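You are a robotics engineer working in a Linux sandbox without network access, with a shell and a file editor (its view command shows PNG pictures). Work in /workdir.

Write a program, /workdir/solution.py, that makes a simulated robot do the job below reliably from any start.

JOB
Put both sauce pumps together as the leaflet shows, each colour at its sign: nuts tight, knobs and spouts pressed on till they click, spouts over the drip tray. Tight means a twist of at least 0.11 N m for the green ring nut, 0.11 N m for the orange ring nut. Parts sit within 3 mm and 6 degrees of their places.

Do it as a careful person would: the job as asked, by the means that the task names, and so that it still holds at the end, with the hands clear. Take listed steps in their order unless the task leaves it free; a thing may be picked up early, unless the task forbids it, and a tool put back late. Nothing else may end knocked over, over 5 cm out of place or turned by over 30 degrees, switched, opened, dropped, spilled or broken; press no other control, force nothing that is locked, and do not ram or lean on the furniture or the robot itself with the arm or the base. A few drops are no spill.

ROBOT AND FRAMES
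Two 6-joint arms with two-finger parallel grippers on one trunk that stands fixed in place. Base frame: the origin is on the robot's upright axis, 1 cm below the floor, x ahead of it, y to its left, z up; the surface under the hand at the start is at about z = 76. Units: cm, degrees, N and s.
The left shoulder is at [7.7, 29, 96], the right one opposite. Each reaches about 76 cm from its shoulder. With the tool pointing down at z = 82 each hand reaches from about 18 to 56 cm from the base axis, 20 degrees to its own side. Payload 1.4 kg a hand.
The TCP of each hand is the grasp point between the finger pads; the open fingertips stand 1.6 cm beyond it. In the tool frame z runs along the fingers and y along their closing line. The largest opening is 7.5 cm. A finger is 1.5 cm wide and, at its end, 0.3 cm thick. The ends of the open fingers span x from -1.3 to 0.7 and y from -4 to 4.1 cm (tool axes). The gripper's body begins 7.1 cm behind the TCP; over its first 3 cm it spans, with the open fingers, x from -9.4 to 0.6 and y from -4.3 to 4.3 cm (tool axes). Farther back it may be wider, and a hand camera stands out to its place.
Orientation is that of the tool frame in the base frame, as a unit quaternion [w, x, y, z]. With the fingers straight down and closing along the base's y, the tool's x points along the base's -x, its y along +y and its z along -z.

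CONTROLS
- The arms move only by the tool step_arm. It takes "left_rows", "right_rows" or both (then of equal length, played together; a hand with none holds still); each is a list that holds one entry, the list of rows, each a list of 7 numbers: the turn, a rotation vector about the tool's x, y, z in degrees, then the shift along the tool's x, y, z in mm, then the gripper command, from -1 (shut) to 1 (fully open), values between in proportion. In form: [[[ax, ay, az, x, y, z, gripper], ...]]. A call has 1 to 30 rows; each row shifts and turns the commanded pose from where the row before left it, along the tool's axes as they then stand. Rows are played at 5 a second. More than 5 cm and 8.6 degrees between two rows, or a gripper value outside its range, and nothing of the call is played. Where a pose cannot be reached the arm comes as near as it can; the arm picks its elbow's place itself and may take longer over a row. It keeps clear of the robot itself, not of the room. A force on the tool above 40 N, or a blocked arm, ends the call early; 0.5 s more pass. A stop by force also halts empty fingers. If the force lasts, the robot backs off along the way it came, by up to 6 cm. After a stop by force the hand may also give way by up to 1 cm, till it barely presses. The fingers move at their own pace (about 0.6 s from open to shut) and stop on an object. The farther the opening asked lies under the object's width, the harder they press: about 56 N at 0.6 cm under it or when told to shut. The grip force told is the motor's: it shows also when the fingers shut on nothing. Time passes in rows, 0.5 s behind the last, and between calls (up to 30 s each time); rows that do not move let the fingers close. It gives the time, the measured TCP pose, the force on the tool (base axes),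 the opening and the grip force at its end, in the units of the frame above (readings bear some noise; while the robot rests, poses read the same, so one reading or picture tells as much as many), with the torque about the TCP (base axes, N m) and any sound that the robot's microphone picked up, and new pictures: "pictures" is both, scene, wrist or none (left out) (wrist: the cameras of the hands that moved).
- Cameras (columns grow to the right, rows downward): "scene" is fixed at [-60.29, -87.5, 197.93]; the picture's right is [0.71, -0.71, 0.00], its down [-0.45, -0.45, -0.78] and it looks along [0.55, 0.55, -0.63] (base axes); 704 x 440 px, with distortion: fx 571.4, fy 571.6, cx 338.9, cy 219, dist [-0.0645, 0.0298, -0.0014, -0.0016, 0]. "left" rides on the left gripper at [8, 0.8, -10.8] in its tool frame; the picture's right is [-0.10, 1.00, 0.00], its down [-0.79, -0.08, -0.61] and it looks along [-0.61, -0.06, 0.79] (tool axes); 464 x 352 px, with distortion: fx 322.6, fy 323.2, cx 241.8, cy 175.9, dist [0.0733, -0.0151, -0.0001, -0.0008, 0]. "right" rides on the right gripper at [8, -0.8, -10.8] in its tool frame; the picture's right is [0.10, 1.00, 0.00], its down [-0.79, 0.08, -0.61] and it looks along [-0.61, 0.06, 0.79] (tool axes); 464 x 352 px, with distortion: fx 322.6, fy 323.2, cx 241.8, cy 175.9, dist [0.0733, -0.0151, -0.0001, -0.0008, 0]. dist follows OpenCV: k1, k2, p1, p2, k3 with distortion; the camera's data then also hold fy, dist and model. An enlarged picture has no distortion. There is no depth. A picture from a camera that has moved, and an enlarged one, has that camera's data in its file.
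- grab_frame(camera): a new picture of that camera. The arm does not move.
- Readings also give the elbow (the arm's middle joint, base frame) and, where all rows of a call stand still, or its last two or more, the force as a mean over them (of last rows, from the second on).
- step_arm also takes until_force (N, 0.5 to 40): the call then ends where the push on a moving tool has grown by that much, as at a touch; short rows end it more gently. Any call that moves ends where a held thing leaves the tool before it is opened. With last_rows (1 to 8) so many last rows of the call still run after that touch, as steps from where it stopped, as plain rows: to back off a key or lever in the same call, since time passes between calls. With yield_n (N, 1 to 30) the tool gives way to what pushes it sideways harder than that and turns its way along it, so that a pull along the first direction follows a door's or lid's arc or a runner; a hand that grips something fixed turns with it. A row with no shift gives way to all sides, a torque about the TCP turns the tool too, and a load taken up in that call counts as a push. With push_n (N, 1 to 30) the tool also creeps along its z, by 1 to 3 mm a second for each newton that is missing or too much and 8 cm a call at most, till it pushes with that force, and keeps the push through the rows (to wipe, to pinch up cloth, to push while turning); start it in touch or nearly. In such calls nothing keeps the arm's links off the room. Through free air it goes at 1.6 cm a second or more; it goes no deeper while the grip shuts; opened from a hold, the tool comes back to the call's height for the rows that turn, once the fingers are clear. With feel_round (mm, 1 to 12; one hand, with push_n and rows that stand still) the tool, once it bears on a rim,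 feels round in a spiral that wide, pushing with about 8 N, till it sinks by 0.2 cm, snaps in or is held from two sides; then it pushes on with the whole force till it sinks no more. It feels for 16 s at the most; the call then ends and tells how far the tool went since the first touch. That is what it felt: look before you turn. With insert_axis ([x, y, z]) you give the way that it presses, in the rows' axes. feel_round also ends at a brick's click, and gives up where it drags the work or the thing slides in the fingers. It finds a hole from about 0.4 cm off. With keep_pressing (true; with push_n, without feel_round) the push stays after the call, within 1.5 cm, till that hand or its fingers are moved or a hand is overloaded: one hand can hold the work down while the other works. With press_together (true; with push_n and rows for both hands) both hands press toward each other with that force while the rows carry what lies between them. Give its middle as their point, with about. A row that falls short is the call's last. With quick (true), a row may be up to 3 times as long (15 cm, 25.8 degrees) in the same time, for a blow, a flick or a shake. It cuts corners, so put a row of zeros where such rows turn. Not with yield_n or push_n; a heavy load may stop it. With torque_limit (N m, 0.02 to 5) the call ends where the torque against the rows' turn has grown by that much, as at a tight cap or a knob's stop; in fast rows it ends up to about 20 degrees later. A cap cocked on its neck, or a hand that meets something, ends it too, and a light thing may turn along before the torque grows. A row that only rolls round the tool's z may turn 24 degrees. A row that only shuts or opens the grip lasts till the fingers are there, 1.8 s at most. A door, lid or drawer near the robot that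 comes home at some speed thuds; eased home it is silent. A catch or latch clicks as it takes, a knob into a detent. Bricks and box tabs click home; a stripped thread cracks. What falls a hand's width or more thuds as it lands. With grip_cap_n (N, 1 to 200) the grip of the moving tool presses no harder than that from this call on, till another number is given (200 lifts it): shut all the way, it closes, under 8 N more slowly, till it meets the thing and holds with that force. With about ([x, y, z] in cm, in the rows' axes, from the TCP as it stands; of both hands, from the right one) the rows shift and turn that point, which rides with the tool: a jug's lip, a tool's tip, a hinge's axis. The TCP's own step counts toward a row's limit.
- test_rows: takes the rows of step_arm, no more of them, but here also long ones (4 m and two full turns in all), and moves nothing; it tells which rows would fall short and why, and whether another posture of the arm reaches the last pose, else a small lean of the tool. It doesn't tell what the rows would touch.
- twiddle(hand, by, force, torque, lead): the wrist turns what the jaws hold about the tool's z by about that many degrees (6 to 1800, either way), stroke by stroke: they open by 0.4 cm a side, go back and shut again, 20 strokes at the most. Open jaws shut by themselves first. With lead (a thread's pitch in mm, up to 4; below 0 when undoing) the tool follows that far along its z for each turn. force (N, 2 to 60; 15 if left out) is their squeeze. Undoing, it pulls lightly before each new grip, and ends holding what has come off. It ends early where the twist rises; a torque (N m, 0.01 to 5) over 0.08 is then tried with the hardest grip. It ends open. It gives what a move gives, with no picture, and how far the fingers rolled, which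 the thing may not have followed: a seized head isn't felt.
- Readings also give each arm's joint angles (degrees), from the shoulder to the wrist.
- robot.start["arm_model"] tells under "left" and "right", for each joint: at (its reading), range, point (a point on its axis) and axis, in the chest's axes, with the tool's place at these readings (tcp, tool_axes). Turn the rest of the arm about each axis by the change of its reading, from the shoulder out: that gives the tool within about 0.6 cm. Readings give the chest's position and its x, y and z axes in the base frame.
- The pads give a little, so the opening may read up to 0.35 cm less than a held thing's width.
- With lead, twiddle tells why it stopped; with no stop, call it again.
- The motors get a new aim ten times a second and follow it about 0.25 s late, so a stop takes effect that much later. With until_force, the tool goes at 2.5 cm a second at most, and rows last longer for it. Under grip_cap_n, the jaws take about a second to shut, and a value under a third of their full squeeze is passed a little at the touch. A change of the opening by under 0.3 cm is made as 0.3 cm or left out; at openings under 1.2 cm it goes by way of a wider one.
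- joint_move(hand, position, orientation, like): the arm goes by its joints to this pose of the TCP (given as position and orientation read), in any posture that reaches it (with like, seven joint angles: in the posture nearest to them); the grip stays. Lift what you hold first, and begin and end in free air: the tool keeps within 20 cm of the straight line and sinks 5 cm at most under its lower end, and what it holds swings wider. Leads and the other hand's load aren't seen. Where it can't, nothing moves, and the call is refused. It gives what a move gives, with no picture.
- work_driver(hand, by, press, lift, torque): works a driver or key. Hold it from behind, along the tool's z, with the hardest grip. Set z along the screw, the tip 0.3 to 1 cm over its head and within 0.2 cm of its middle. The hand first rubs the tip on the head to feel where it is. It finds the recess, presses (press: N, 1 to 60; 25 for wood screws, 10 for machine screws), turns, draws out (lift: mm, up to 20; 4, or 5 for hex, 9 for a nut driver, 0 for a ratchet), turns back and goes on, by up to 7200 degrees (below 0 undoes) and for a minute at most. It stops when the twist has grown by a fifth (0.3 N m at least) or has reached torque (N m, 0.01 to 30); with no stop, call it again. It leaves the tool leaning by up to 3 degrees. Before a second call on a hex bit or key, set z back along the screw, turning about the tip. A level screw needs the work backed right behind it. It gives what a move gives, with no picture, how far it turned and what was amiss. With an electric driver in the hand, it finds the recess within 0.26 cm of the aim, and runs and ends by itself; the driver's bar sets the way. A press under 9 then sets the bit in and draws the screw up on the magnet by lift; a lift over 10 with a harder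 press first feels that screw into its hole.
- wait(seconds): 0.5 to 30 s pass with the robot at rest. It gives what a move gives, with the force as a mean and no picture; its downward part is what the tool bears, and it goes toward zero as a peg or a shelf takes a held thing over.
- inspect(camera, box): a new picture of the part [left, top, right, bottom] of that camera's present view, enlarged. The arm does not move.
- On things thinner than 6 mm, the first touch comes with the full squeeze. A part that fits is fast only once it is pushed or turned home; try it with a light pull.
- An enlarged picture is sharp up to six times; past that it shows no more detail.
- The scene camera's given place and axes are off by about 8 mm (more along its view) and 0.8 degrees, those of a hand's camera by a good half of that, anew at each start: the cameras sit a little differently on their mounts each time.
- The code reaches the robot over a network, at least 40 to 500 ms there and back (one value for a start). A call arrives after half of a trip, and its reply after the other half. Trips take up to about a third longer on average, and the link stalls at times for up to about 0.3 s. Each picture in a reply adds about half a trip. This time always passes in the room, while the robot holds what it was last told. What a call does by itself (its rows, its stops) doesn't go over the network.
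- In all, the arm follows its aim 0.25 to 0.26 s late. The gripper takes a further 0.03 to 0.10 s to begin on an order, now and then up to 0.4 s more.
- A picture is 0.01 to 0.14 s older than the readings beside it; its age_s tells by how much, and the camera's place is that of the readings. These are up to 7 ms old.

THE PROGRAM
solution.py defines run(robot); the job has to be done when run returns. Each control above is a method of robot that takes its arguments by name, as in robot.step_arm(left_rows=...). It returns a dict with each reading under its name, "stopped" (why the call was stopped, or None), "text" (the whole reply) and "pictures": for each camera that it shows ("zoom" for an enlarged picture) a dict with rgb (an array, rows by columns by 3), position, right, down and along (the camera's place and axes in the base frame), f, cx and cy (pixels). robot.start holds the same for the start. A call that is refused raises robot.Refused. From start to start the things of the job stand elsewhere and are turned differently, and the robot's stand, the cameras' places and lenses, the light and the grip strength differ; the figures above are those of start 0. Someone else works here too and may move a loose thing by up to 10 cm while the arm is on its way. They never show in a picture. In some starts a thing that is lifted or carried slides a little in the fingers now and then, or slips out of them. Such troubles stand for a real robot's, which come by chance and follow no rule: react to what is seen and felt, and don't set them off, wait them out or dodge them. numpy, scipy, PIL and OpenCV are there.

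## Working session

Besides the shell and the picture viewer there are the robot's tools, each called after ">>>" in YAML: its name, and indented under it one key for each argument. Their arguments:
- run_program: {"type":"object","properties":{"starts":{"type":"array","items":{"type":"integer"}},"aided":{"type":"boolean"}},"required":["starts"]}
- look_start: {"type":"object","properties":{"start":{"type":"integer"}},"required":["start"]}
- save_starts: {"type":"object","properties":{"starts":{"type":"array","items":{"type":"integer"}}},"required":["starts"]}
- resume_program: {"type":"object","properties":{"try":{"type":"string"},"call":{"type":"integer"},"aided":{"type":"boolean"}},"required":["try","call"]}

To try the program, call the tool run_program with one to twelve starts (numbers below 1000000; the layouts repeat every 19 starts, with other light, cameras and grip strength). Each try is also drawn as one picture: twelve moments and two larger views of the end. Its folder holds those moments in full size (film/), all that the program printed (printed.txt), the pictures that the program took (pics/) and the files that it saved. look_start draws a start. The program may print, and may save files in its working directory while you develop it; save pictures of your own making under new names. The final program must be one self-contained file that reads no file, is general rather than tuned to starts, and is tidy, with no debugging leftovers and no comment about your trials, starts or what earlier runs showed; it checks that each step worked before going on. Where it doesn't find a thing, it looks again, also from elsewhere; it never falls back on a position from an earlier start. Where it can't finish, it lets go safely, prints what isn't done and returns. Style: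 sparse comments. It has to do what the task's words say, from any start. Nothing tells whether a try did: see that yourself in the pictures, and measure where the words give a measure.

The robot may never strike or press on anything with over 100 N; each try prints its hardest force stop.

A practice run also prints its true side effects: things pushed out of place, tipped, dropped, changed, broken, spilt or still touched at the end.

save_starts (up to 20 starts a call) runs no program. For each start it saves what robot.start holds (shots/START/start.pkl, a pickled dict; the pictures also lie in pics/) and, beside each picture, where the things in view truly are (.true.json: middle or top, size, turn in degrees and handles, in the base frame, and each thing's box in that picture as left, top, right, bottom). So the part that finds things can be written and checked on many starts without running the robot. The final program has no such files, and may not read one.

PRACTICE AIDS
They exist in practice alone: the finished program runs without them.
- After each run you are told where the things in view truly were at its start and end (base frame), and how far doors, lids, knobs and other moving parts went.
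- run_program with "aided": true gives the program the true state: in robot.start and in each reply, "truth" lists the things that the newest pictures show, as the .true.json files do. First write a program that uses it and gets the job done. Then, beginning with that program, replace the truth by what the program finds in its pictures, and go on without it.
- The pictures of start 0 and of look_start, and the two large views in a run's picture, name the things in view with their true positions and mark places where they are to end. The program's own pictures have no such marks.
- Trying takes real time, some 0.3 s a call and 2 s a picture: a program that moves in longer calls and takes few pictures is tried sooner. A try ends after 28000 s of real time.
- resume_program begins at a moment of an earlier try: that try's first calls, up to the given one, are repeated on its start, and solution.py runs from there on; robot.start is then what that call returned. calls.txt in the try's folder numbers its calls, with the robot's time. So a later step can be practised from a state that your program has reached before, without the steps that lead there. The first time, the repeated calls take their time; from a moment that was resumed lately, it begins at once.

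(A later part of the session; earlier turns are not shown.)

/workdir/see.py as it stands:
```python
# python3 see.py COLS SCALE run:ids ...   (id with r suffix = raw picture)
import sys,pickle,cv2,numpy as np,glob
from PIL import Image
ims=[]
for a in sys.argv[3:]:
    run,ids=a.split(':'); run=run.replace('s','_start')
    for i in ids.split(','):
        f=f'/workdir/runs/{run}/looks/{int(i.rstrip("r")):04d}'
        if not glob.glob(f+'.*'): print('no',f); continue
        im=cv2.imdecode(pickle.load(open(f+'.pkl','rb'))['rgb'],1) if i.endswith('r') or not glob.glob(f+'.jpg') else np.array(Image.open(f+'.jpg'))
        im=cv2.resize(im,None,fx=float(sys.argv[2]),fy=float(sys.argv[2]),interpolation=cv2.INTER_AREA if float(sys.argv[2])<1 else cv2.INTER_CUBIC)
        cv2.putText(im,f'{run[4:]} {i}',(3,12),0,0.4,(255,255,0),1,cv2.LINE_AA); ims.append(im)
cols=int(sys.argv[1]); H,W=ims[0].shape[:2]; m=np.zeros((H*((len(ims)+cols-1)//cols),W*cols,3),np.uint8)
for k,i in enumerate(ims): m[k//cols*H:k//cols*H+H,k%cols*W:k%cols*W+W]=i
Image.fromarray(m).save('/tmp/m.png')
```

```bash
cd /workdir && cat sm.sh && ./sm.sh 055 | cut -c1-170; for s in 12 13 14 15; do echo "## $s"; grep "check_seat.*\(nut\|knob\|spout\)\|press\[" runs/055_start$s/printed.txt | cut -c1-120; done
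```

```text
date
for d in runs/$1_start*; do echo "--- $d"; grep -E "^==|Trouble|to_stop|Error|heard|^real|Not done|Both pumps|step_arm" $d/printed.txt | awk '/^==/{h=$0; if($2=="end")print; next} {if(h)print h; h=""; print}' | cut -c1-${2:-170}; done
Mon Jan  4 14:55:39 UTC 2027
--- runs/055_start12
== green lid @call 120 t=232 real=232
   [130] step_arm: stopped in row 6 (left hand): the held thing left the tool; the commanded pose is now the measured one ['stopped in row 6 (left hand): the held thing l
Trouble: stopped in row 6 (left hand): the held thing left the tool; the commanded pose is now the measured one.
== green barrel @call 194 t=382 real=374
Trouble: the green barrel does not go in.
Trouble: the green barrel does not go in.
== green knob @call 1007 t=2148 real=3172
   [1036] step_arm: None ['heard: snap']
== orange knob @call 1041 t=2217 real=3302
   [1068] step_arm: None ['heard: snap']
== green spout @call 1073 t=2281 real=3421
   [1104] step_arm: None ['heard: snap']
== orange spout @call 1109 t=2367 real=3554
   [1150] step_arm: None ['heard: snap']
== end @call 1155 t=2470 real=3727
== end @call 1155 t=2470 real=3727
real 3733.816631793976
--- runs/055_start13
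== green piston @call 373 t=892 real=991
   [402] step_arm: None ["left hand out of reach, approached as far as the arm can: row 2 (row 2: the arm can't take that pose from this posture; short by 1.9 cm and 3.0 
Trouble: the left arm fell short.
   [418] step_arm: None ["left hand out of reach, approached as far as the arm can: row 1 (row 1: the arm can't take that pose from this posture; short by 1.9 cm and 1.0 
Trouble: the left arm fell short.
   [436] step_arm: None ["left hand out of reach, approached as far as the arm can: row 1 (row 1: the arm can't take that pose from this posture; short by 1.1 cm and 0.0 
Trouble: the left arm fell short.
Trouble: no clear way for the left hand.
Trouble: no clear way for the left hand.
Trouble: no clear way for the left hand.
== green nut @call 509 t=1213 real=1361
   [613] step_arm: stopped in row 1 (left hand): the held thing left the tool; the commanded pose is now the measured one ['stopped in row 1 (left hand): the held thing l
Trouble: stopped in row 1 (left hand): the held thing left the tool; the commanded pose is now the measured one.
   [641] step_arm: stopped in row 2 (left hand): the held thing left the tool; the commanded pose is now the measured one ['stopped in row 2 (left hand): the held thing l
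Trouble: stopped in row 2 (left hand): the held thing left the tool; the commanded pose is now the measured one.
   [658] step_arm: stopped in row 2 (left hand): the held thing left the tool; the commanded pose is now the measured one ['stopped in row 2 (left hand): the held thing l
Trouble: stopped in row 2 (left hand): the held thing left the tool; the commanded pose is now the measured one.
   [675] step_arm: stopped in row 1 (left hand): the held thing left the tool; the commanded pose is now the measured one ['stopped in row 1 (left hand): the held thing l
Trouble: stopped in row 1 (left hand): the held thing left the tool; the commanded pose is now the measured one.
== green knob @call 912 t=2106 real=2752
   [950] step_arm: None ['heard: snap']
== orange knob @call 955 t=2195 real=2929
   [987] step_arm: None ['heard: snap']
== green spout @call 992 t=2284 real=3105
   [1029] step_arm: None ['heard: snap']
== orange spout @call 1034 t=2386 real=3259
   [1078] step_arm: None ['heard: snap']
== end @call 1083 t=2504 real=3464
== end @call 1083 t=2504 real=3464
real 3470.958888053894
--- runs/055_start14
== green nut @call 413 t=891 real=1101
   [510] step_arm: stopped in row 2 (left hand): the held thing left the tool; the commanded pose is now the measured one ['stopped in row 2 (left hand): the held thing l
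Trouble: stopped in row 2 (left hand): the held thing left the tool; the commanded pose is now the measured one.
== green knob @call 681 t=1478 real=2103
   [711] step_arm: None ['heard: snap']
== orange knob @call 716 t=1536 real=2225
   [746] step_arm: None ['heard: snap']
== green spout @call 751 t=1598 real=2347
   [788] step_arm: None ['heard: snap']
== orange spout @call 793 t=1692 real=2501
   [827] step_arm: None ['heard: snap']
== end @call 832 t=1775 real=2629
== end @call 832 t=1775 real=2629
real 2635.0091938972473
--- runs/055_start15
== orange jar @call 115 t=230 real=219
Trouble: the orange jar was not where it had been.
== green ball @call 257 t=541 real=529
   [281] step_arm: None ['heard: thud']
== green knob @call 803 t=1762 real=2354
   [832] step_arm: None ['heard: snap']
== orange knob @call 837 t=1829 real=2486
   [864] step_arm: None ['heard: snap']
== green spout @call 869 t=1900 real=2645
   [903] step_arm: None ['heard: snap']
== orange spout @call 908 t=2001 real=2810
   [953] step_arm: None ['heard: snap']
== end @call 958 t=2122 real=3005
== end @call 958 t=2122 real=3005
real 3011.5756826400757
## 12
  check_seat[698] green nut [ 0.02  0.01 -0.08] yaw -0.0 tilt 0.1
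  check_seat[936] orange nut [ 0.    0.01 -0.04] yaw -0.0 tilt 0.1
  press[1037] True
  check_seat[1041] green knob [0.01 0.   0.01] yaw -0.0 tilt 0.1
  press[1069] True
  check_seat[1073] orange knob [ 0.01  0.   -0.  ] yaw -0.0 tilt 0.1
  press[1105] True
  check_seat[1109] green spout [-0.01  0.01  0.05] yaw -0.1 tilt 0.2
  press[1151] True
  check_seat[1155] orange spout [-0.02  0.    0.03] yaw -0.6 tilt 0.1
## 13
  check_seat[695] green nut [-0.   -0.   -0.07] yaw -0.0 tilt 0.2
  check_seat[854] orange nut [ 0.01 -0.    0.01] yaw -0.0 tilt 0.3
  press[951] True
  check_seat[955] green knob [0.01 0.01 0.02] yaw -0.0 tilt 0.3
  press[988] True
  check_seat[992] orange knob [0.   0.   0.01] yaw -0.0 tilt 0.1
  press[1030] True
  check_seat[1034] green spout [-0.01  0.    0.03] yaw 0.4 tilt 0.3
  press[1079] True
  check_seat[1083] orange spout [-0.02  0.01  0.05] yaw 0.3 tilt 0.1
## 14
  check_seat[532] green nut [ 0.   -0.   -0.04] yaw -0.0 tilt 0.4
  check_seat[630] orange nut [-0.02  0.02  0.06] yaw 0.0 tilt 0.1
  press[712] True
  check_seat[716] green knob [ 0.01  0.01 -0.  ] yaw -0.0 tilt 0.2
  press[747] True
  check_seat[751] orange knob [ 0.   -0.01 -0.  ] yaw 0.0 tilt 0.1
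  press[789] True
  check_seat[793] green spout [-0.01  0.    0.04] yaw -0.2 tilt 0.1
  press[828] True
  check_seat[832] orange spout [-0.01 -0.01  0.03] yaw 0.2 tilt 0.0
## 15
  check_seat[543] green nut [-0.01 -0.   -0.04] yaw 0.0 tilt 0.2
  check_seat[742] orange nut [-0.02 -0.02 -0.05] yaw 0.0 tilt 0.2
  press[833] True
  check_seat[837] green knob [ 0.01 -0.    0.01] yaw -0.0 tilt 0.3
  press[865] True
  check_seat[869] orange knob [ 0.   -0.   -0.01] yaw -0.0 tilt 0.2
  press[904] True
  check_seat[908] green spout [-0.01  0.01  0.05] yaw -0.2 tilt 0.1
  press[954] True
  check_seat[958] orange spout [-0.01  0.    0.04] yaw 0.0 tilt 0.1
```

```bash
cd /workdir && ls runs/055_start12 runs/055_start12/film
```

```text
runs/055_start12:
calls.txt
cp
film
film.png
looks
pics
printed.txt
solution.py
start.pkl

runs/055_start12/film:
00_0s.png
01_60s.png
02_138s.png
03_222s.png
04_355s.png
05_554s.png
06_854s.png
07_1059s.png
08_1312s.png
09_1616s.png
10_2206s.png
11_2482s.png
```

View /workdir/runs/055_start13/film.png

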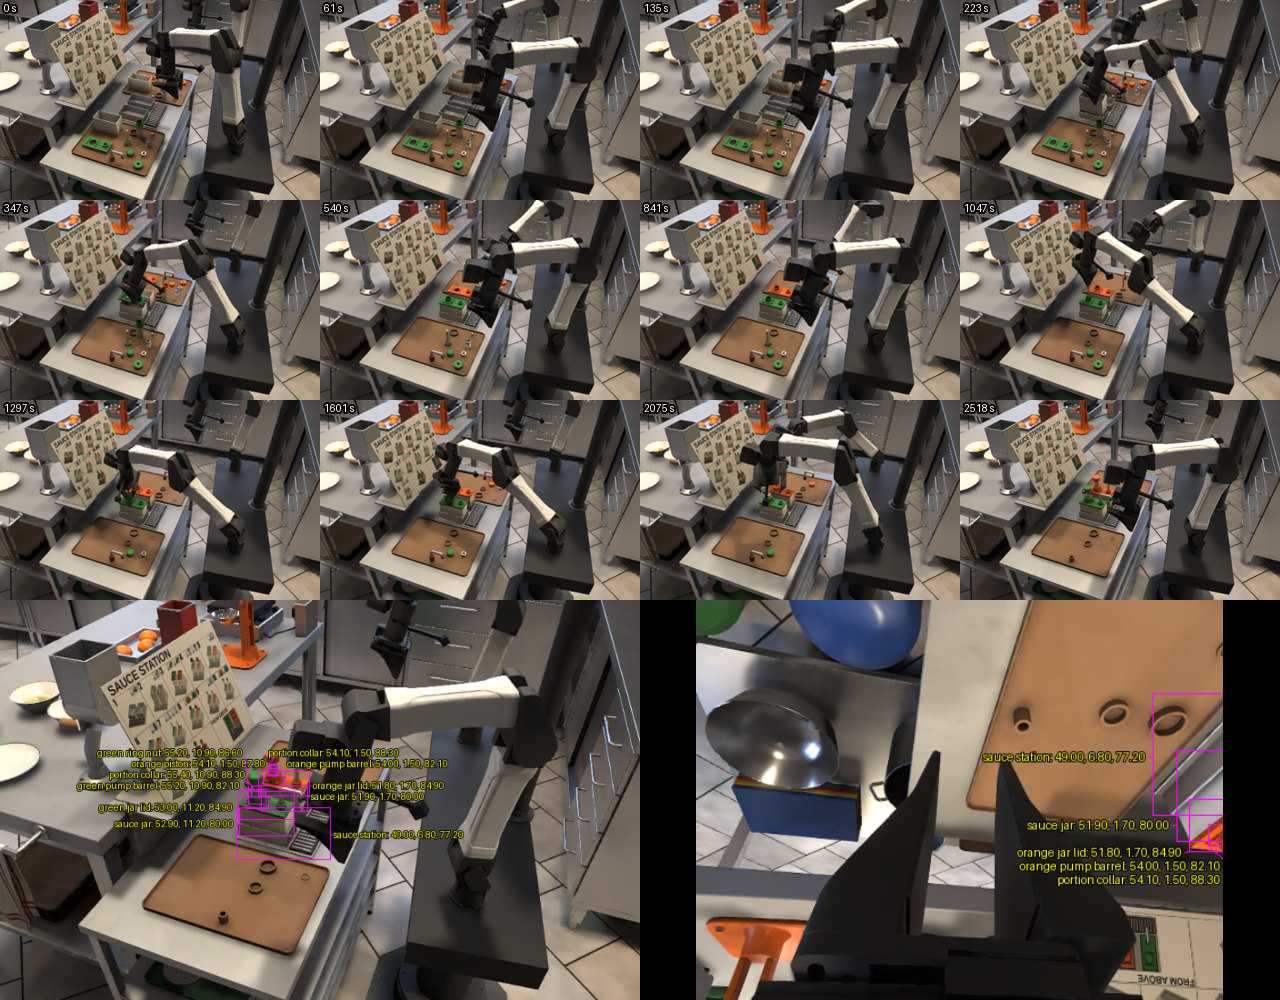

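```bash
cd /workdir && awk '/== green piston/,/== orange piston/' runs/055_start13/printed.txt | grep -v "   look\|likeliest" | cut -c1-210 | head -90
```

```text
== green piston @call 373 t=892 real=991
  to_seat[373] green piston left cost 11 lean 25 pad [0.  0.  6.6] goal [54.27 11.76 84.01] yaw -20.9 tilt 0.1
  travel[374] right to [ 28. -34. 102.] err [-0.17  0.34  0.29] q [-10. -12.  15.  73.   1. -11.]
  travel[375] left to [48.52 29.68 88.4 ] err [-0.18  0.16  0.16] q [-0. 21. 12. 26. -2.  2.]
  sees[376] green piston True 0.81 [48.9  29.64 75.7 ] yaw -5.2 tilt 0.1
  settle[378] err [ 0.05 -0.02 -0.06] F [ 0.4 -0.1  1.2]
  sees[379] green piston True 0.81 [48.89 29.63 75.7 ] yaw -5.1 tilt 0.1
  reach[380] left err [-0.16  0.07 -0.05] F [-0.6  0.2  0.3]
  grip[381] left (0, 30.0) width 0.9 F [-1.7 -0.4 -0.1] grip 33.3
  move[382] left err [-0.06  0.1  -0.1 ] F [ 0.3  0.  -1.5] M [-0.02 -0.03  0.02]
  move[384] left err [-0.05 -0.26 -0.06] F [ 3.2 -1.7  0.3] M [ 0.05  0.   -0.02]
  travel[384] left to [53.79 11.9  96.08] err [-0.05 -0.26 -0.06] q [-22.  40. -36.  54.   1.  -2.]
  travel[385] right to [44.7  -9.9  96.45] err [-0.07 -0.38 -0.41] q [ 22.  18.   1.  41.  21. -36.]
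  sight[388] green piston 0.68 off [ 0.2  -0.3   3.43] yaw -1.2 tilt 3.0 pad [0.04 0.03 7.56] lean 22.3
  settle[390] err [-0.01  0.01  0.2 ] F [ 2.5 -0.9  0.6]
  take_bearings[391] 0.68 [-0.2   0.14 -0.    0.07  0.03  0.15]
  sight[392] green piston 0.70 off [-0.04 -0.1   4.17] yaw -0.2 tilt 3.1 pad [-0.06  0.02  7.76] lean 18.9
  settle[396] err [-0.23  0.07 -0.11] F [ 1.3 -0.3  0. ]
  take_bearings[397] 0.66 [-0.48 -0.53  0.73  1.78 -0.58  0.15]
  sight[398] green piston 0.67 off [-0.96 -0.39  3.61] yaw -0.1 tilt 0.9 pad [-0.04  0.02  7.77] lean 18.8
   [402] step_arm: None ["left hand out of reach, approached as far as the arm can: row 2 (row 2: the arm can't take that pose from this posture; short by 1.9 cm and 3.0 degrees)"]
Trouble: the left arm fell short.
  move[403] left err [-0.18  0.23  0.44] F [-0.3  0.1 -1.7] M [-0.01 -0.05 -0.05]
  move[404] right err [0.22 0.14 0.06] F [-2.8 -0.9 -1.7] M [ 0.02 -0.03 -0.01]
  travel[405] right to [ 28. -34. 102.] err [-0.12  0.21  0.41] q [ -9. -11.  14.  74.   0. -11.]
  move[407] left err [-0.67  0.29 -0.97] F [-1.2  0.3 -0.6] M [-0.01 -0.01 -0.01]
  travel[407] left to [54.13 11.81 97.11] err [-0.67  0.29 -0.97] q [-21.  59. -71.  76.   1.  -3.]
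  travel[408] right to [44.73 -9.89 96.48] err [-0.04 -0.16 -0.23] q [ 23.  18.   1.  40.  20. -36.]
  sight[411] green piston 0.62 off [-0.96  0.    3.56] yaw -0.1 tilt 1.3 pad [-0.11  0.02  7.8 ] lean 19.3
  settle[415] err [-0.39 -0.02 -0.33] F [-2.  -0.2  0.3]
  sight[417] green piston 0.60 off [-0.3  -0.18  3.61] yaw 0.1 tilt 0.4 pad [-0.13  0.02  7.81] lean 19.5
   [418] step_arm: None ["left hand out of reach, approached as far as the arm can: row 1 (row 1: the arm can't take that pose from this posture; short by 1.9 cm and 1.0 degrees)"]
Trouble: the left arm fell short.
  move[419] left err [-0.33  1.04 -1.38] F [ 3.2 -0.3 -0.2] M [ 0.    0.02 -0.06]
  move[420] right err [0.38 0.06 0.13] F [-3.3 -2.1 -2. ] M [ 0.03 -0.01 -0.04]
  travel[421] right to [ 28. -34. 102.] err [0.11 0.12 0.52] q [-10. -11.  13.  74.   1. -12.]
  move[423] left err [-0.21  0.63 -0.83] F [-0.3 -0.1 -1. ] M [0.02 0.   0.03]
  travel[423] left to [54.02 11.8  97.21] err [-0.21  0.63 -0.83] q [-20.  57. -68.  74.   1.  -2.]
  travel[424] right to [37.97 -5.35 96.54] err [ 0.09  0.14 -0.4 ] q [37.  8. 15. 31.  2. -6.]
  sight[427] green piston 0.66 off [-0.52  0.85  3.65] yaw 0.3 tilt 0.7 pad [-0.16  0.03  7.83] lean 19.7
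  settle[431] err [0.2  0.13 0.4 ] F [-0.3 -0.5  0.8]
  sight[433] green piston 0.61 off [ 0.14 -0.07  4.3 ] yaw -0.4 tilt 0.7 pad [-0.18  0.03  7.84] lean 19.9
   [436] step_arm: None ["left hand out of reach, approached as far as the arm can: row 1 (row 1: the arm can't take that pose from this posture; short by 1.1 cm and 0.0 degrees)"]
Trouble: the left arm fell short.
  move[437] left err [0.02 0.25 0.  ] F [ 2.5 -1.5  0.6] M [-0.02  0.05 -0.02]
  move[438] right err [ 0.14  0.14 -0.34] F [-0.9 -0.9 -0.5] M [ 0.    0.03 -0.02]
  travel[439] right to [ 28. -34. 102.] err [-0.05 -0.07 -0.05] q [-10. -11.  15.  73.   1. -13.]
Trouble: no clear way for the left hand.
  move[440] left err [-0.11  0.26 -0.05] F [ 1.8 -0.3 -0.1] M [ 0.    0.03 -0.02]
  move[441] right err [ 0.04 -0.09 -0.1 ] F [-0.6  0.3 -1. ] M [-0.01 -0.03 -0.01]
Trouble: no clear way for the left hand.
  move[442] left err [-0.11  0.26 -0.05] F [ 2.8 -0.9 -0.5] M [0.   0.03 0.01]
  move[443] right err [ 0.04 -0.09 -0.1 ] F [-1.2  0.  -0.9] M [-0.02  0.    0.  ]
Trouble: no clear way for the left hand.
  move[444] left err [-0.11  0.26 -0.05] F [ 0.8 -0.6  1. ] M [-0.03  0.04  0.01]
  move[445] right err [ 0.04 -0.09 -0.1 ] F [-0.4 -0.1 -1.3] M [-0.04 -0.04 -0.03]
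  move[447] left err [-0.15 -0.04 -0.12] F [ 0.6 -0.1  0.8] M [-0.01  0.02  0.01]
  travel[447] left to [48.38 29.69 88.48] err [-0.15 -0.04 -0.12] q [-1. 26.  5. 32. -0.  1.]
  take_bearings[448] 0.71 [-0.04 -0.16  0.17  0.38 -0.16 -0.04]
  settle[451] err [-0.01 -0.12  0.08] F [-0.2  0.1  0.7]
  move[452] left err [ 0.7  -0.    0.88] F [-0.8 -0.2  1.9] M [-0.03  0.11 -0.02]
  grip[453] left (2.2,) width 2.19 F [ 0.  -0.9  1.1] grip 0.1
  move[454] left err [0.31 0.15 0.16] F [ 0.1 -0.1 -1.3] M [-0.03 -0.04  0.01]
  to_seat[454] green piston left cost 11 lean 25 pad [0.  0.  6.6] goal [54.39 11.61 84.09] yaw -21.0 tilt 0.3
  travel[455] left to [48.47 29.66 88.41] err [ 0.03 -0.19  0.4 ] q [-1. 20. 14. 25. -2.  2.]
  sees[456] green piston True 0.81 [49.17 29.45 75.75] yaw -5.3 tilt 0.1
  settle[458] err [0.11 0.08 0.04] F [-1.3  0.7  0.5]
  sees[459] green piston True 0.77 [49.16 29.46 75.73] yaw -5.3 tilt 0.2
  reach[460] left err [0.15 0.02 0.07] F [ 0.2 -1.3  0.1]
  grip[461] left (0, 30.0) width 0.89 F [ 0.1 -1.1  0.2] grip 34.6
  move[462] left err [-0.11  0.17 -0.03] F [ 0.2 -0.4 -1.1] M [-0.01 -0.03  0.02]
  move[464] left err [-0.19 -0.13 -0.32] F [ 4.5 -1.7  1.7] M [-0.04  0.05 -0.03]
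  travel[464] left to [54.14 11.73 96.23] err [-0.19 -0.13 -0.32] q [-22.  42. -39.  56.   1.  -3.]
  travel[465] right to [44.74 -9.93 96.52] err [ 0.23 -0.05  0.08] q [ 23.  19.  -1.  42.  20. -36.]
  sight[468] green piston 0.69 off [-0.47  0.04  4.48] yaw 0.1 tilt 1.1 pad [0.04 0.02 6.66] lean 25.0
  settle[472] err [0.02 0.11 0.01] F [-0.8 -0.3  0.4]
  sight[474] green piston 0.68 off [0.03 0.28 3.91] yaw 0.4 tilt 0.2 pad [0.02 0.02 6.68] lean 25.1
  settle[475] err [-0.05  0.03 -0.  ] F [ 2.2 -0.9  0.3]
  sight[477] green piston 0.67 off [-0.06  0.04  3.81] yaw 0.2 tilt 0.2 pad [0.01 0.03 6.69] lean 25.1
  move[478] left err [-0.06  0.02  0.7 ] F [ 1.5 -2.3  1.8] M [-0.01  0.13 -0.01]
  bear[479] (1.8, 0, 0) d [-0.05  0.05  0.43] F [ 1.2 -0.7 -0.8] M [-0.02  0.    0.01]
  bear[480] (1.8, 0.2, 0.0) d [-0.34  0.04 -0.83] F [ 0.7 -2.1 -0.9] M [-0.05  0.02  0.01]
  work_in[480] True rise 1.55 goal 2.85 miss 0.34
  move[481] left err [-0.19 -0.07  0.1 ] F [ 2.3 -1.8  0. ] M [-0.01  0.09  0.01]
  work_in[481] True rise 0.05 goal 0.35 miss 0.18
  grip[482] left (2.2,) width 2.19 F [2.8 0.3 0.4] grip 0.1
  move[483] left err [0.23 0.27 0.26] F [-3.   1.2 -0.5] M [-0.02 -0.01  0.  ]
  check_seat[485] green piston [0.06 0.06 0.03] yaw -0.0 tilt 0.2
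== orange piston @call 485 t=1158 real=1306
```

```bash
cd /workdir && awk '/== green nut/,/== orange nut/' runs/055_start13/printed.txt | grep "stroke\|twist\|Mz\|Trouble\|grip.*(0\|to_seat\|reach" | cut -c1-110 | tail -90
```

```text
  to_seat[509] green nut left cost 11 lean 25 pad [0.   0.   1.25] goal [54.34 11.62 87.03] yaw -35.6 tilt 0.1
  reach[515] left err [ 0.05 -0.06 -0.01] F [0.5 0.  0.9]
  grip[516] left (0, 30.0) width 3.83 F [-0.6 -1.1  1.6] grip 25.6
  stroke[535] [ 64 -64]
  reach[540] left err [-0.23 -0.03 -0.15] F [ 3.4 -1.4  0.7]
  grip[541] left (0, 21) width 3.87 F [ 2.4 -1.5 -0.3] grip 18.6
  twist[543] -64 False rise 0.84 
  reach[547] left err [ 0.01 -0.03  0.01] F [ 1.2 -0.6 -0.1]
  grip[548] left (0, 21) width 3.81 F [ 2.4 -1.4  1.6] grip 17.3
  twist[550] -64 False rise 0.73 
  reach[554] left err [-0.02  0.06 -0.1 ] F [ 1.8 -1.4  1.8]
  grip[555] left (0, 21) width 3.92 F [-1.7  2.  -0.5] grip 19.1
  twist[557] -64 False rise 0.62 
  reach[561] left err [ 0.   -0.12  0.02] F [ 2.  -1.4  0.8]
  grip[562] left (0, 21) width 3.94 F [ 2.  -1.5  0.1] grip 19.8
  twist[564] -64 False rise 0.51 
  reach[568] left err [ 0.13 -0.09  0.02] F [-0.9  1.2  0.9]
  grip[569] left (0, 21) width 3.92 F [-1.8  1.7  0.9] grip 20.2
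  twist[571] -64 False rise 0.40 
  reach[576] left err [-0.02 -0.25  0.23] F [ 0.1 -0.7 -0.4]
  grip[577] left (0, 21) width 3.83 F [ 1.3 -0.2  0.3] grip 17.4
  twist[579] -64 False rise 0.29 
  reach[583] left err [-0.09 -0.05 -0.16] F [0.2 0.2 0.6]
  grip[584] left (0, 21) width 3.89 F [-0.5  0.7  2. ] grip 18.3
  twist[586] -64 False rise 0.18 
  reach[590] left err [ 0.09 -0.06  0.14] F [ 2.3 -1.1  0. ]
  grip[591] left (0, 21) width 3.93 F [-1.7  0.7 -1.8] grip 19.3
  twist[600] -64 False rise 0.07 
  reach[604] left err [ 0.03  0.08 -0.02] F [ 2.4 -1.6  0.4]
  grip[605] left (0, 21) width 3.94 F [-0.6 -0.2  0.9] grip 19.6
   Mz 0.22 0.01
   Mz 0.26 0.03
Trouble: stopped in row 1 (left hand): the held thing left the tool; the commanded pose is now the measured on
  stroke[616] [ 64 -56]
  reach[626] left err [-0.08 -0.09 -0.16] F [ 3.6 -1.5 -0.1]
  grip[627] left (0, 21) width 3.87 F [ 0.2 -0.5 -0.1] grip 18.7
   Mz 0.35 0.01
  twist[629] 48 True rise 0.04 
  reach[636] left err [ 0.16 -0.29  0.74] F [ 1.3 -0.3  0.2]
  grip[637] left (0, 21) width 3.9 F [-0.4 -1.3 -0.4] grip 18.8
   Mz 0.18 -0.03
   Mz 0.29 -0.01
Trouble: stopped in row 2 (left hand): the held thing left the tool; the commanded pose is now the measured on
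  stroke[644] [ 64 -56]
  reach[653] left err [ 0.13 -0.08  0.18] F [ 5.7 -1.7  0.3]
  grip[654] left (0, 21) width 3.85 F [-0.2 -0.1  0.4] grip 19.9
   Mz 0.28 0.01
Trouble: stopped in row 2 (left hand): the held thing left the tool; the commanded pose is now the measured on
  stroke[661] [ 64 -64]
  reach[670] left err [-0.02 -0.06  0.2 ] F [ 2.2 -0.8  0.4]
  grip[671] left (0, 21) width 3.89 F [ 1.2 -0.6 -0.2] grip 17.6
   Mz 0.19 0.0
   Mz 0.18 -0.04
Trouble: stopped in row 1 (left hand): the held thing left the tool; the commanded pose is now the measured on
  stroke[678] [ 64 -64]
  reach[686] left err [-0.09  0.15 -0.21] F [ 0.6 -1.5  0.8]
  grip[687] left (0, 21) width 3.87 F [ 0.4 -1.8  3.3] grip 17.5
   Mz 0.38 -0.02
  twist[689] 48 True rise 0.00 
```

```bash
cd /workdir && awk '/== green barrel/,/== orange barrel/' runs/055_start12/printed.txt | grep -v "   look\|likeliest\|sees\|travel.*right" | cut -c1-150 | head -75
```

```text
== green barrel @call 194 t=382 real=374
  to_seat[194] green barrel left cost 17 lean 30 pad [0.  0.  9.4] goal [57.98 18.93 76.87] yaw 6.2 tilt 0.1
  travel[196] left to [48.19 28.88 88.95] err [ 0.01  0.14 -0.14] q [-0. 19. 16. 25. -4.  6.]
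  settle[198] err [-0.04  0.03 -0.08] F [0.  0.1 1.8]
  reach[200] left err [ 0.02 -0.09  0.04] F [ 0.4 -0.7  0.1]
  grip[201] left (0, 30.0) width 2.86 F [ 0.3 -0.6 -0.5] grip 30.6
  move[202] left err [-0.15  0.07 -0.24] F [-1.9 -0.3 -1.4] M [ 0.   -0.08  0.  ]
  travel[203] left to [57.63 19.03 97.73] err [-0.07  0.06 -0.04] q [-12.  44. -42.  59.   2.  -4.]
  take_bearings[205] 0.64 [-0.  0. -0.  0.  0. -0.]
  sight[207] green barrel 0.78 off [ 0.01 -0.4  10.47] yaw -1.1 tilt 0.1 pad [ 0.07 -0.01  9.32] lean 30.3
  settle[209] err [0.08 0.05 0.01] F [ 2.9 -1.   1. ]
  sight[211] green barrel 0.77 off [0.02 0.05 8.3 ] yaw -0.2 tilt 0.6 pad [ 0.08 -0.01  9.32] lean 30.3
  move[212] left err [0.01 0.07 1.18] F [ 3.7 -0.5  4. ] M [0.07 0.16 0.02]
  bear[213] (1.8, 0, 0) d [ 0.19 -0.05  0.51] F [-2.1  0.6  1.9] M [ 0.02 -0.04 -0.01]
  bear[214] (1.8, 0.2, 1.2000000000000002) d [0.21 0.02 0.61] F [ 2.  -0.7  3.4] M [-0.03  0.08 -0.01]
  bear[215] (1.8, 0.35, 2.0999999999999996) d [0.24 0.07 0.59] F [ 1.4 -0.2  3.4] M [-0.02  0.11 -0.03]
  bear[216] (1.8, 0.5, 3.0) d [ 0.36 -0.11  0.64] F [ 1.5 -0.7  3. ] M [-0.02  0.02  0.01]
  work_in[216] False rise 8.11 goal 7.35 miss 0.37
  sight[218] green barrel 0.77 off [ 0.07 -0.08  8.13] yaw 1.4 tilt 1.4 pad [ 0.09 -0.    9.32] lean 30.5
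  move[219] left err [-0.07 -0.12  0.07] F [-4.8  0.6 -2.4] M [-0.02 -0.05  0.04]
  settle[220] err [-0.05 -0.03 -0.12] F [ 3.2 -1.3  0.5]
  sight[222] green barrel 0.76 off [0.   0.02 8.2 ] yaw -0.4 tilt 0.2 pad [0.08 0.   9.32] lean 30.5
  move[223] left err [-0.07  0.04  1.15] F [ 1.7 -0.7  4.7] M [ 0.08  0.15 -0.01]
  bear[224] (1.8, 0, 0) d [0.14 0.02 0.57] F [-0.1  0.8  2.4] M [0.02 0.   0.01]
  bear[225] (1.8, 0.2, 1.2000000000000002) d [0.16 0.02 0.61] F [ 1.2 -0.6  3.9] M [-0.03  0.08 -0.01]
  bear[226] (1.8, 0.35, 2.0999999999999996) d [0.17 0.04 0.59] F [ 1.1 -0.5  4.1] M [-0.06  0.06  0.  ]
  bear[227] (1.8, 0.5, 3.0) d [ 0.27 -0.05  0.59] F [ 1.3 -0.2  3.6] M [-0.09  0.05 -0.03]
  work_in[227] False rise 8.08 goal 7.35 miss 0.27
  sight[229] green barrel 0.77 off [ 0.27 -0.05  8.13] yaw -2.0 tilt 0.8 pad [ 0.1  -0.    9.32] lean 30.7
  move[230] left err [-0.12 -0.02  0.35] F [ 3.2 -0.2  0. ] M [-0.02  0.03 -0.04]
  settle[234] err [-0.04  0.03  0.02] F [ 4.  -0.1  0. ]
  sight[236] green barrel 0.76 off [-0.07  0.09  8.26] yaw 0.0 tilt 0.4 pad [ 0.1  -0.    9.32] lean 30.6
  settle[237] err [0.01 0.03 0.05] F [ 2.1 -1.3 -0.6]
  sight[239] green barrel 0.75 off [0.01 0.01 8.42] yaw -0.1 tilt 0.1 pad [ 0.1  -0.    9.32] lean 30.6
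  move[240] left err [ 0.07 -0.01  1.09] F [1.7 0.  4. ] M [-0.06  0.05  0.05]
  bear[241] (1.8, 0, 0) d [ 0.31 -0.03  0.57] F [-4.   0.7  1.6] M [-0.04 -0.01 -0.01]
  bear[242] (1.8, 0.2, 1.2000000000000002) d [ 0.32 -0.06  0.62] F [ 2.6 -2.1  4.7] M [-0.04  0.04 -0.02]
  bear[243] (1.8, 0.35, 2.0999999999999996) d [ 0.42 -0.09  0.51] F [ 2.  -0.5  2.6] M [ 0.    0.03 -0.04]
  bear[244] (1.8, 0.5, 3.0) d [ 0.44 -0.12  0.58] F [ 1.6 -0.9  3.3] M [ 0.    0.01 -0.02]
  work_in[244] False rise 7.95 goal 7.35 miss 0.45
  sight[246] green barrel 0.78 off [0.7  0.2  7.93] yaw -1.6 tilt 1.5 pad [0.08 0.   9.33] lean 30.7
  move[247] left err [-0.05 -0.03 -0.01] F [-4.3  1.  -2.6] M [-0.01 -0.07  0.  ]
Trouble: the green barrel does not go in.
  move[248] left err [-0.04 -0.01  0.09] F [-3.6  1.2 -2. ] M [-0.01 -0.04 -0.02]
  move[249] right err [-0.11  0.14 -0.13] F [-4.5 -0.9 -1.5] M [-0.01 -0.01 -0.03]
  travel[251] left to [57.7  18.95 97.95] err [-0.15  0.03 -0.21] q [-12.  43. -42.  59.   4.  -8.]
  sight[255] green barrel 0.78 off [-0.27  0.36 10.44] yaw 1.9 tilt 0.7 pad [ 0.07 -0.    9.33] lean 30.7
  settle[258] err [ 0.01  0.01 -0.08] F [ 2.8 -1.1 -0.3]
  sight[260] green barrel 0.78 off [ 0.01 -0.    8.21] yaw -0.3 tilt 0.2 pad [ 0.08 -0.    9.33] lean 30.7
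  move[261] left err [-0.07  0.02  0.04] F [ 2.5 -1.8 -0.3] M [0.06 0.03 0.06]
  work_in[261] True rise 6.99 goal 7.35 miss 0.06
  move[262] left err [ 0.1  -0.45  0.63] F [ 1.1 -0.2  3.5] M [-0.02  0.12 -0.02]
  bear[263] (1.8, 0, 0) d [ 0.14 -0.55  0.55] F [-0.9  0.5  5.9] M [-0.06  0.16  0.  ]
  bear[264] (1.8, 0.2, 1.2000000000000002) d [ 0.46 -0.42  0.59] F [ 1.2 -0.3  2.7] M [-0.1   0.07  0.02]
  bear[265] (1.8, 0.35, 2.0999999999999996) d [ 0.82 -0.29  0.71] F [2.6 0.5 3.2] M [-0.03  0.12  0.  ]
  bear[266] (1.8, 0.5, 3.0) d [ 0.25 -0.13  0.5 ] F [0.4 0.1 4.2] M [-0.05 -0.03 -0.07]
  work_in[266] False rise 0.31 goal 0.15 miss 0.28
  sight[268] green barrel 0.74 off [-0.01 -0.23  0.49] yaw 0.7 tilt 1.1 pad [0.02 0.02 9.37] lean 31.1
  move[269] left err [-0.03 -0.18 -0.04] F [-2.8  1.1 -1.6] M [-0.03 -0.03  0.03]
  settle[272] err [ 0.07 -0.04 -0.01] F [ 4.5 -1.8  0.6]
  sight[274] green barrel 0.77 off [ 0.08 -0.07  8.24] yaw 0.0 tilt 0.5 pad [0.02 0.02 9.36] lean 31.1
  settle[276] err [ 0.01 -0.05 -0.06] F [ 2.4 -0.9  0. ]
  sight[278] green barrel 0.78 off [ 0.01 -0.06  8.3 ] yaw 0.1 tilt 0.2 pad [0.03 0.01 9.36] lean 31.1
  move[279] left err [-0.05 -0.04  0.33] F [ 2.6 -1.1  0.9] M [ 0.04  0.01 -0.02]
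  work_in[279] True rise 7.27 goal 7.35 miss 0.09
  move[280] left err [ 0.01 -0.25  0.65] F [-0.5 -0.2  2. ] M [-0.01  0.   -0.02]
  bear[281] (1.8, 0, 0) d [ 0.07 -0.57  0.59] F [-1.2  1.7  4.5] M [-0.1   0.15  0.  ]
  bear[282] (1.8, 0.2, 1.2000000000000002) d [ 0.15 -0.3   0.67] F [ 1.3 -0.6  2.7] M [-0.07  0.05 -0.04]
  bear[283] (1.8, 0.35, 2.0999999999999996) d [ 0.11 -0.24  0.55] F [-1.1  0.1  2.1] M [-0.08  0.05 -0.04]
  bear[284] (1.8, 0.5, 3.0) d [ 0.11 -0.05  0.59] F [0.9 0.4 3.7] M [-0.1   0.13 -0.04]
  work_in[284] False rise 0.39 goal 0.15 miss 0.13
  sight[286] green barrel 0.74 off [ 0.16 -0.13  0.55] yaw 1.2 tilt 1.1 pad [-0.01  0.03  9.38] lean 30.3
  move[287] left err [-0.12 -0.21  0.28] F [-2.4  0.6 -2.8] M [-0.01 -0.06  0.  ]
  settle[289] err [-0.08  0.   -0.09] F [ 2.3 -0.4  1.2]
  sight[291] green barrel 0.75 off [-0.18 -0.03  8.2 ] yaw 0.3 tilt 0.8 pad [0.02 0.02 9.36] lean 31.0
```

```bash
cd /workdir && python3 see.py 3 1 055s12:210,217,228,218,267,268; awk '/== green barrel/,/== orange barrel/' runs/055_start12/printed.txt | grep -v "   look\|likeliest\|sees\|travel.*right\|settle" | cut -c1-150 | tail -32;  grep -h "work_in.*goal \(7.35\|0.15\)" runs/0[45][45]*/printed.txt | awk '{print $2,$6}' | sort | uniq -c
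```

```text
  travel[310] left to [57.64 19.04 97.7 ] err [-0.15 -0.12 -0.05] q [-12.  41. -37.  55.   1.  -5.]
  sight[314] green barrel 0.79 off [-0.1  -0.48 10.67] yaw -0.8 tilt 0.3 pad [-0.01  0.03  9.37] lean 31.3
  sight[319] green barrel 0.77 off [-0.03  0.01  8.3 ] yaw 0.2 tilt 0.5 pad [0.01 0.02 9.36] lean 31.3
  move[320] left err [ 0.05 -0.08  0.99] F [ 1.  -0.8  2.4] M [0.08 0.11 0.04]
  bear[321] (1.8, 0, 0) d [-0.01 -0.05  0.6 ] F [-0.2 -0.5 -0.2] M [ 0.05 -0.04  0.  ]
  bear[322] (1.8, 0.2, 1.2000000000000002) d [ 0.21 -0.    0.59] F [1.4 0.3 3. ] M [ 0.02  0.12 -0.02]
  bear[323] (1.8, 0.35, 2.0999999999999996) d [ 0.21 -0.03  0.6 ] F [-1.7 -0.6  3. ] M [ 0.02  0.06 -0.02]
  bear[324] (1.8, 0.5, 3.0) d [0.23 0.03 0.61] F [ 0.9 -0.7  3.4] M [-0.01  0.08 -0.04]
  work_in[324] False rise 7.94 goal 7.35 miss 0.23
  sight[326] green barrel 0.78 off [0.24 0.34 7.93] yaw 0.8 tilt 1.2 pad [0.04 0.02 9.35] lean 31.5
  move[327] left err [-0.07 -0.05  0.05] F [-3.2  0.1 -1.3] M [-0.01 -0.04  0.05]
  sight[330] green barrel 0.77 off [-0.07 -0.02  8.31] yaw -0.2 tilt 0.7 pad [0.05 0.02 9.35] lean 31.5
  move[331] left err [-0.08 -0.14 -0.01] F [ 2.3 -0.1  0. ] M [ 0.05  0.02 -0.03]
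  work_in[331] True rise 6.93 goal 7.35 miss 0.24
  move[332] left err [ 0.07 -0.08  0.68] F [-0.3 -0.1  4. ] M [-0.08  0.12  0.  ]
  bear[333] (1.8, 0, 0) d [ 0.11 -0.11  0.58] F [-1.6  1.   3.6] M [-0.04  0.08 -0.05]
  bear[334] (1.8, 0.2, 1.2000000000000002) d [ 0.1  -0.1   0.63] F [ 0.9 -0.3  3.3] M [-0.09  0.11 -0.03]
  bear[335] (1.8, 0.35, 2.0999999999999996) d [ 0.11 -0.11  0.57] F [ 0.6 -0.7  1.9] M [-0.09  0.09 -0.02]
  bear[336] (1.8, 0.5, 3.0) d [ 0.13 -0.12  0.61] F [ 1.3 -0.2  3.7] M [-0.07  0.12 -0.04]
  work_in[336] False rise 0.41 goal 0.15 miss 0.20
  sight[338] green barrel 0.72 off [ 0.06 -0.3   0.52] yaw 0.4 tilt 1.8 pad [-0.01  0.04  9.38] lean 31.4
  move[339] left err [-0.07  0.15 -0.05] F [-2.1  0.7 -2.2] M [-0.07  0.01  0.04]
  sight[343] green barrel 0.78 off [ 0.07 -0.13  8.31] yaw -0.6 tilt 0.3 pad [0.02 0.02 9.36] lean 31.7
  sight[347] green barrel 0.78 off [ 0.04 -0.    8.37] yaw -0.4 tilt 0.1 pad [0.03 0.02 9.36] lean 31.7
  move[348] left err [-0.05  0.06  0.19] F [ 0.7 -0.6  0.5] M [-0.01  0.04 -0.04]
  work_in[348] True rise 7.14 goal 7.35 miss 0.04
  move[349] left err [-0.02 -0.11  0.29] F [-0.6 -0.7  0. ] M [0.03 0.04 0.  ]
  work_in[349] True rise 0.04 goal 0.15 miss 0.12
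  grip[350] left (4.2,) width 4.24 F [-0.1  0.1  1. ] grip 0.0
  move[351] left err [ 0.14 -0.13  0.41] F [-1.2 -1.3 -1.5] M [ 0.01 -0.06  0.  ]
  check_seat[353] green barrel [0.04 0.01 0.02] yaw 0.3 tilt 0.3
== orange barrel @call 353 t=752 real=948
      4 False 0.15
      4 False 7.35
     60 True 0.15
     24 True 7.35
```

View /tmp/m.png

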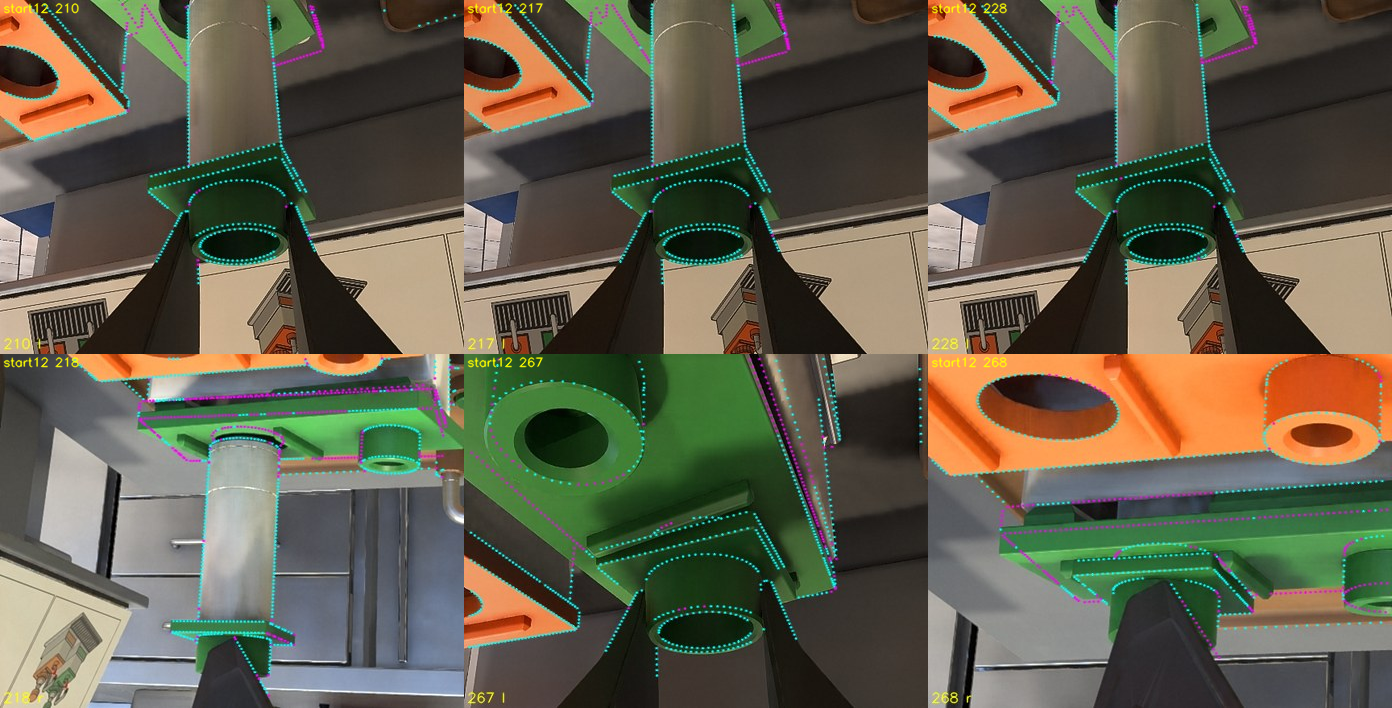

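```bash
cd /workdir && awk '/== green lid/,/== green barrel/' runs/055_start12/printed.txt | grep -v "travel.*right" | sed -E 's/(lfing|rfing|gtray|otray|[go](spri|pist|nut|coll|knob|spou|ball|barr)):[0-9]+ ?//g' | cut -c1-150 | tail -82
```

```text
  travel[136] left to [45.75 38.29 94.87] err [-0.02 -0.2   0.23] q [ 12.  25. -10.  60.   0.  -1.]
   look 137 l x1.0 stat:82 gjar:80 
   look 138 l x2.6 glid:87 
  finds[138] green lid True 0.86 0.86 [58.88 42.38 75.07] yaw 6.3 tilt 0.1
  travel[139] left to [51.23 44.49 87.71] err [ 0.12  0.08 -0.18] q [ 19.  42. -18.  50. -11.  33.]
   look 140 l x1.0 stat:73 gjar:74 
   look 141 l x1.8 glid:81 
  finds[141] green lid True 0.77 0.77 [58.88 42.38 75.04] yaw 6.4 tilt 0.1
  to_seat[141] green lid left cost 14 lean 20 pad [-0.8  0.   1.5] goal [55.85 18.53 83.16] yaw 6.1 tilt 0.2
  travel[142] left to [57.74 42.26 82.08] err [ 0.01 -0.05 -0.12] q [ 13.  57. -33.  46.  -2.   5.]
   look 143 l x1.2 glid:88
  sees[143] green lid True 0.88 [58.86 42.38 75.05] yaw 6.3 tilt 0.1
  settle[145] err [0.02 0.09 0.19] F [-0.5 -1.   0. ]
   look 146 l x1.1 glid:87
  sees[146] green lid True 0.87 [58.88 42.38 75.04] yaw 6.3 tilt 0.1
  reach[147] left err [-0.01  0.06  0.05] F [0.4 0.3 1.6]
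  grip[148] left (0, 30.0) width 5.73 F [ 0.7 -0.8  1. ] grip 29.8
  move[149] left err [-0.33  0.08 -0.56] F [-0.9  1.  -1.4] M [-0.02  0.    0.03]
  move[151] left err [ 0.1  -0.12  0.13] F [0.2 0.6 0.5] M [0.   0.06 0.01]
  travel[151] left to [54.66 18.4  87.59] err [ 0.1  -0.12  0.13] q [-14.  46. -27.  51.   8. -20.]
   look 153 r x1.0 stat:66 gjar:60 glid:60 ojar:65 
  likeliest[155] green lid score 0.78 proof 0.86 station 0.72
   look 154 l x1.4 stat:61 gjar:65 glid:86 ojar:86
   look 155 r x3.3 stat:61 gjar:70 glid:75 ojar:78
  sight[155] green lid 0.78 off [ 0.18 -0.21  2.44] yaw -0.5 tilt 0.4 pad [-0.91  0.01  1.19] lean 20.1
  settle[157] err [ 0.08  0.04 -0.05] F [-0.2  0.2  0.2]
  likeliest[159] green lid score 0.81 proof 0.88 station 0.61
   look 158 l x1.4 stat:68 gjar:65 glid:87 ojar:84
   look 159 r x3.3 stat:68 gjar:60 glid:79 ojar:57
  sight[159] green lid 0.81 off [0.06 0.04 1.19] yaw 0.0 tilt 0.1 pad [-0.91  0.01  1.2 ] lean 20.1
  move[160] left err [0.11 0.04 0.6 ] F [-0.3 -1.4  3.5] M [-0.04 -0.11  0.03]
  bear[161] (1.8, 0, 0) d [-0.05  0.02  0.19] F [-0.1  0.5  0.3] M [-0.04  0.03  0.  ]
  work_in[161] True rise 0.02 goal 0.22 miss 0.06
  move[162] left err [-0.03  0.03  0.28] F [-2.4  0.9  1.7] M [-0.09  0.12  0.02]
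  work_in[162] True rise 0.03 goal 0.15 miss 0.05
  grip[163] left (7.0,) width 7.03 F [-2.3  0.7  0.3] grip 0.1
  move[164] left err [0.11 0.01 0.17] F [ 2.5 -0.3 -1.9] M [-0.05  0.    0.04]
  likeliest[166] green lid score 0.84 proof 0.89 station 0.78
   look 165 l x1.3 stat:80 glid:88 ojar:84
   look 166 r x3.0 stat:71 gjar:68 glid:85 ojar:57
  check_seat[166] green lid [-0.04 -0.01  0.03] yaw -0.3 tilt 0.0
== orange lid @call 166 t=324 real=316
  to_seat[166] orange lid right cost 54 lean 40 pad [-4.   0.   1.5] goal [56.88  8.98 83.19] yaw 5.9 tilt 0.2
  travel[167] left to [ 28.    40.67 102.  ] err [-0.04 -0.1   0.13] q [26. -7. 11. 75. -5. 23.]
   look 169 r x1.4 olid:77 
  sees[169] orange lid True 0.73 [ 65.4  -13.7   75.13] yaw 5.9 tilt 0.1
  settle[170] err [-0.12 -0.11 -0.11] F [-1.3 -0.8  1.7]
   look 171 r x1.4 olid:79 
  sees[171] orange lid True 0.78 [ 65.4  -13.7   75.15] yaw 5.9 tilt 0.1
  reach[172] right err [-0.    0.07  0.13] F [ 0.2 -0.4  0.6]
  grip[173] right (0, 30.0) width 5.71 F [ 0.7 -0.4  1.7] grip 31.4
  move[174] right err [-0.35  0.06 -0.59] F [-0.2 -0.7 -2. ] M [ 0.02 -0.04  0.03]
  travel[176] left to [51.04 29.75 97.5 ] err [-0.04 -0.01  0.  ] q [  4.  39. -37.  81. -24.  72.]
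   look 177 l x1.0 stat:60 gjar:58 glid:83 ojar:73 olid:67 
  take_bearings[179] 0.71 [0.11 0.05 0.01 0.1  0.04 0.02]
  likeliest[179] orange lid score 0.74 proof 0.77 station 0.75
   look 178 l x3.2 stat:55 glid:83 ojar:78 olid:78 
   look 179 r x1.7 stat:77 gjar:65 glid:85 ojar:69 olid:75
  sight[179] orange lid 0.74 off [-0.12 -0.02  4.25] yaw -0.5 tilt 0.4 pad [-3.99 -0.    1.41] lean 40.1
  settle[183] err [ 0.13 -0.02  0.33] F [ 0.   0.4 -0.3]
  take_bearings[185] 0.59 [-0.09  0.12  0.09  0.04  0.2  -0.29]
  likeliest[185] orange lid score 0.73 proof 0.77 station 0.69
   look 184 l x3.3 stat:45 glid:85 ojar:63 olid:74 
   look 185 r x2.1 stat:73 gjar:54 glid:59 ojar:68 olid:77
  sight[185] orange lid 0.73 off [ 0.21 -0.01  1.57] yaw -0.0 tilt 0.4 pad [-4.01 -0.01  1.41] lean 40.1
  settle[186] err [-0.01  0.03 -0.05] F [ 0.5 -0.1 -0.1]
  likeliest[188] orange lid score 0.73 proof 0.76 station 0.67
   look 187 l x3.3 stat:39 glid:85 ojar:54 olid:74 
   look 188 r x2.1 stat:72 ojar:66 olid:78
  sight[188] orange lid 0.73 off [-0.02  0.    1.14] yaw 0.3 tilt 0.3 pad [-4.01 -0.01  1.41] lean 40.1
  move[189] right err [0.03 0.03 0.19] F [-0.7 -1.6  2.2] M [-0.05  0.06 -0.04]
  work_in[189] True rise 0.01 goal 0.22 miss 0.06
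  move[190] right err [0.05 0.04 0.26] F [-1.3 -1.7  3.3] M [-0.11  0.13 -0.01]
  work_in[190] True rise 0.01 goal 0.15 miss 0.08
  grip[191] right (7.0,) width 7.01 F [0.  0.4 0.2] grip 0.0
  move[192] right err [0.1  0.24 0.46] F [-2.6 -2.1 -1.3] M [ 0.01 -0.02  0.  ]
  take_bearings[194] 0.62 [-0.13  0.23 -0.09  0.12  0.25 -0.16]
  likeliest[194] orange lid score 0.70 proof 0.81 station 0.50
   look 193 l x3.0 stat:9 glid:7 ojar:21 olid:64 
   look 194 r x1.6 stat:76 gjar:43 glid:20 olid:82
  check_seat[194] orange lid [0.07 0.06 0.02] yaw 0.2 tilt 0.1
== green barrel @call 194 t=382 real=374
```

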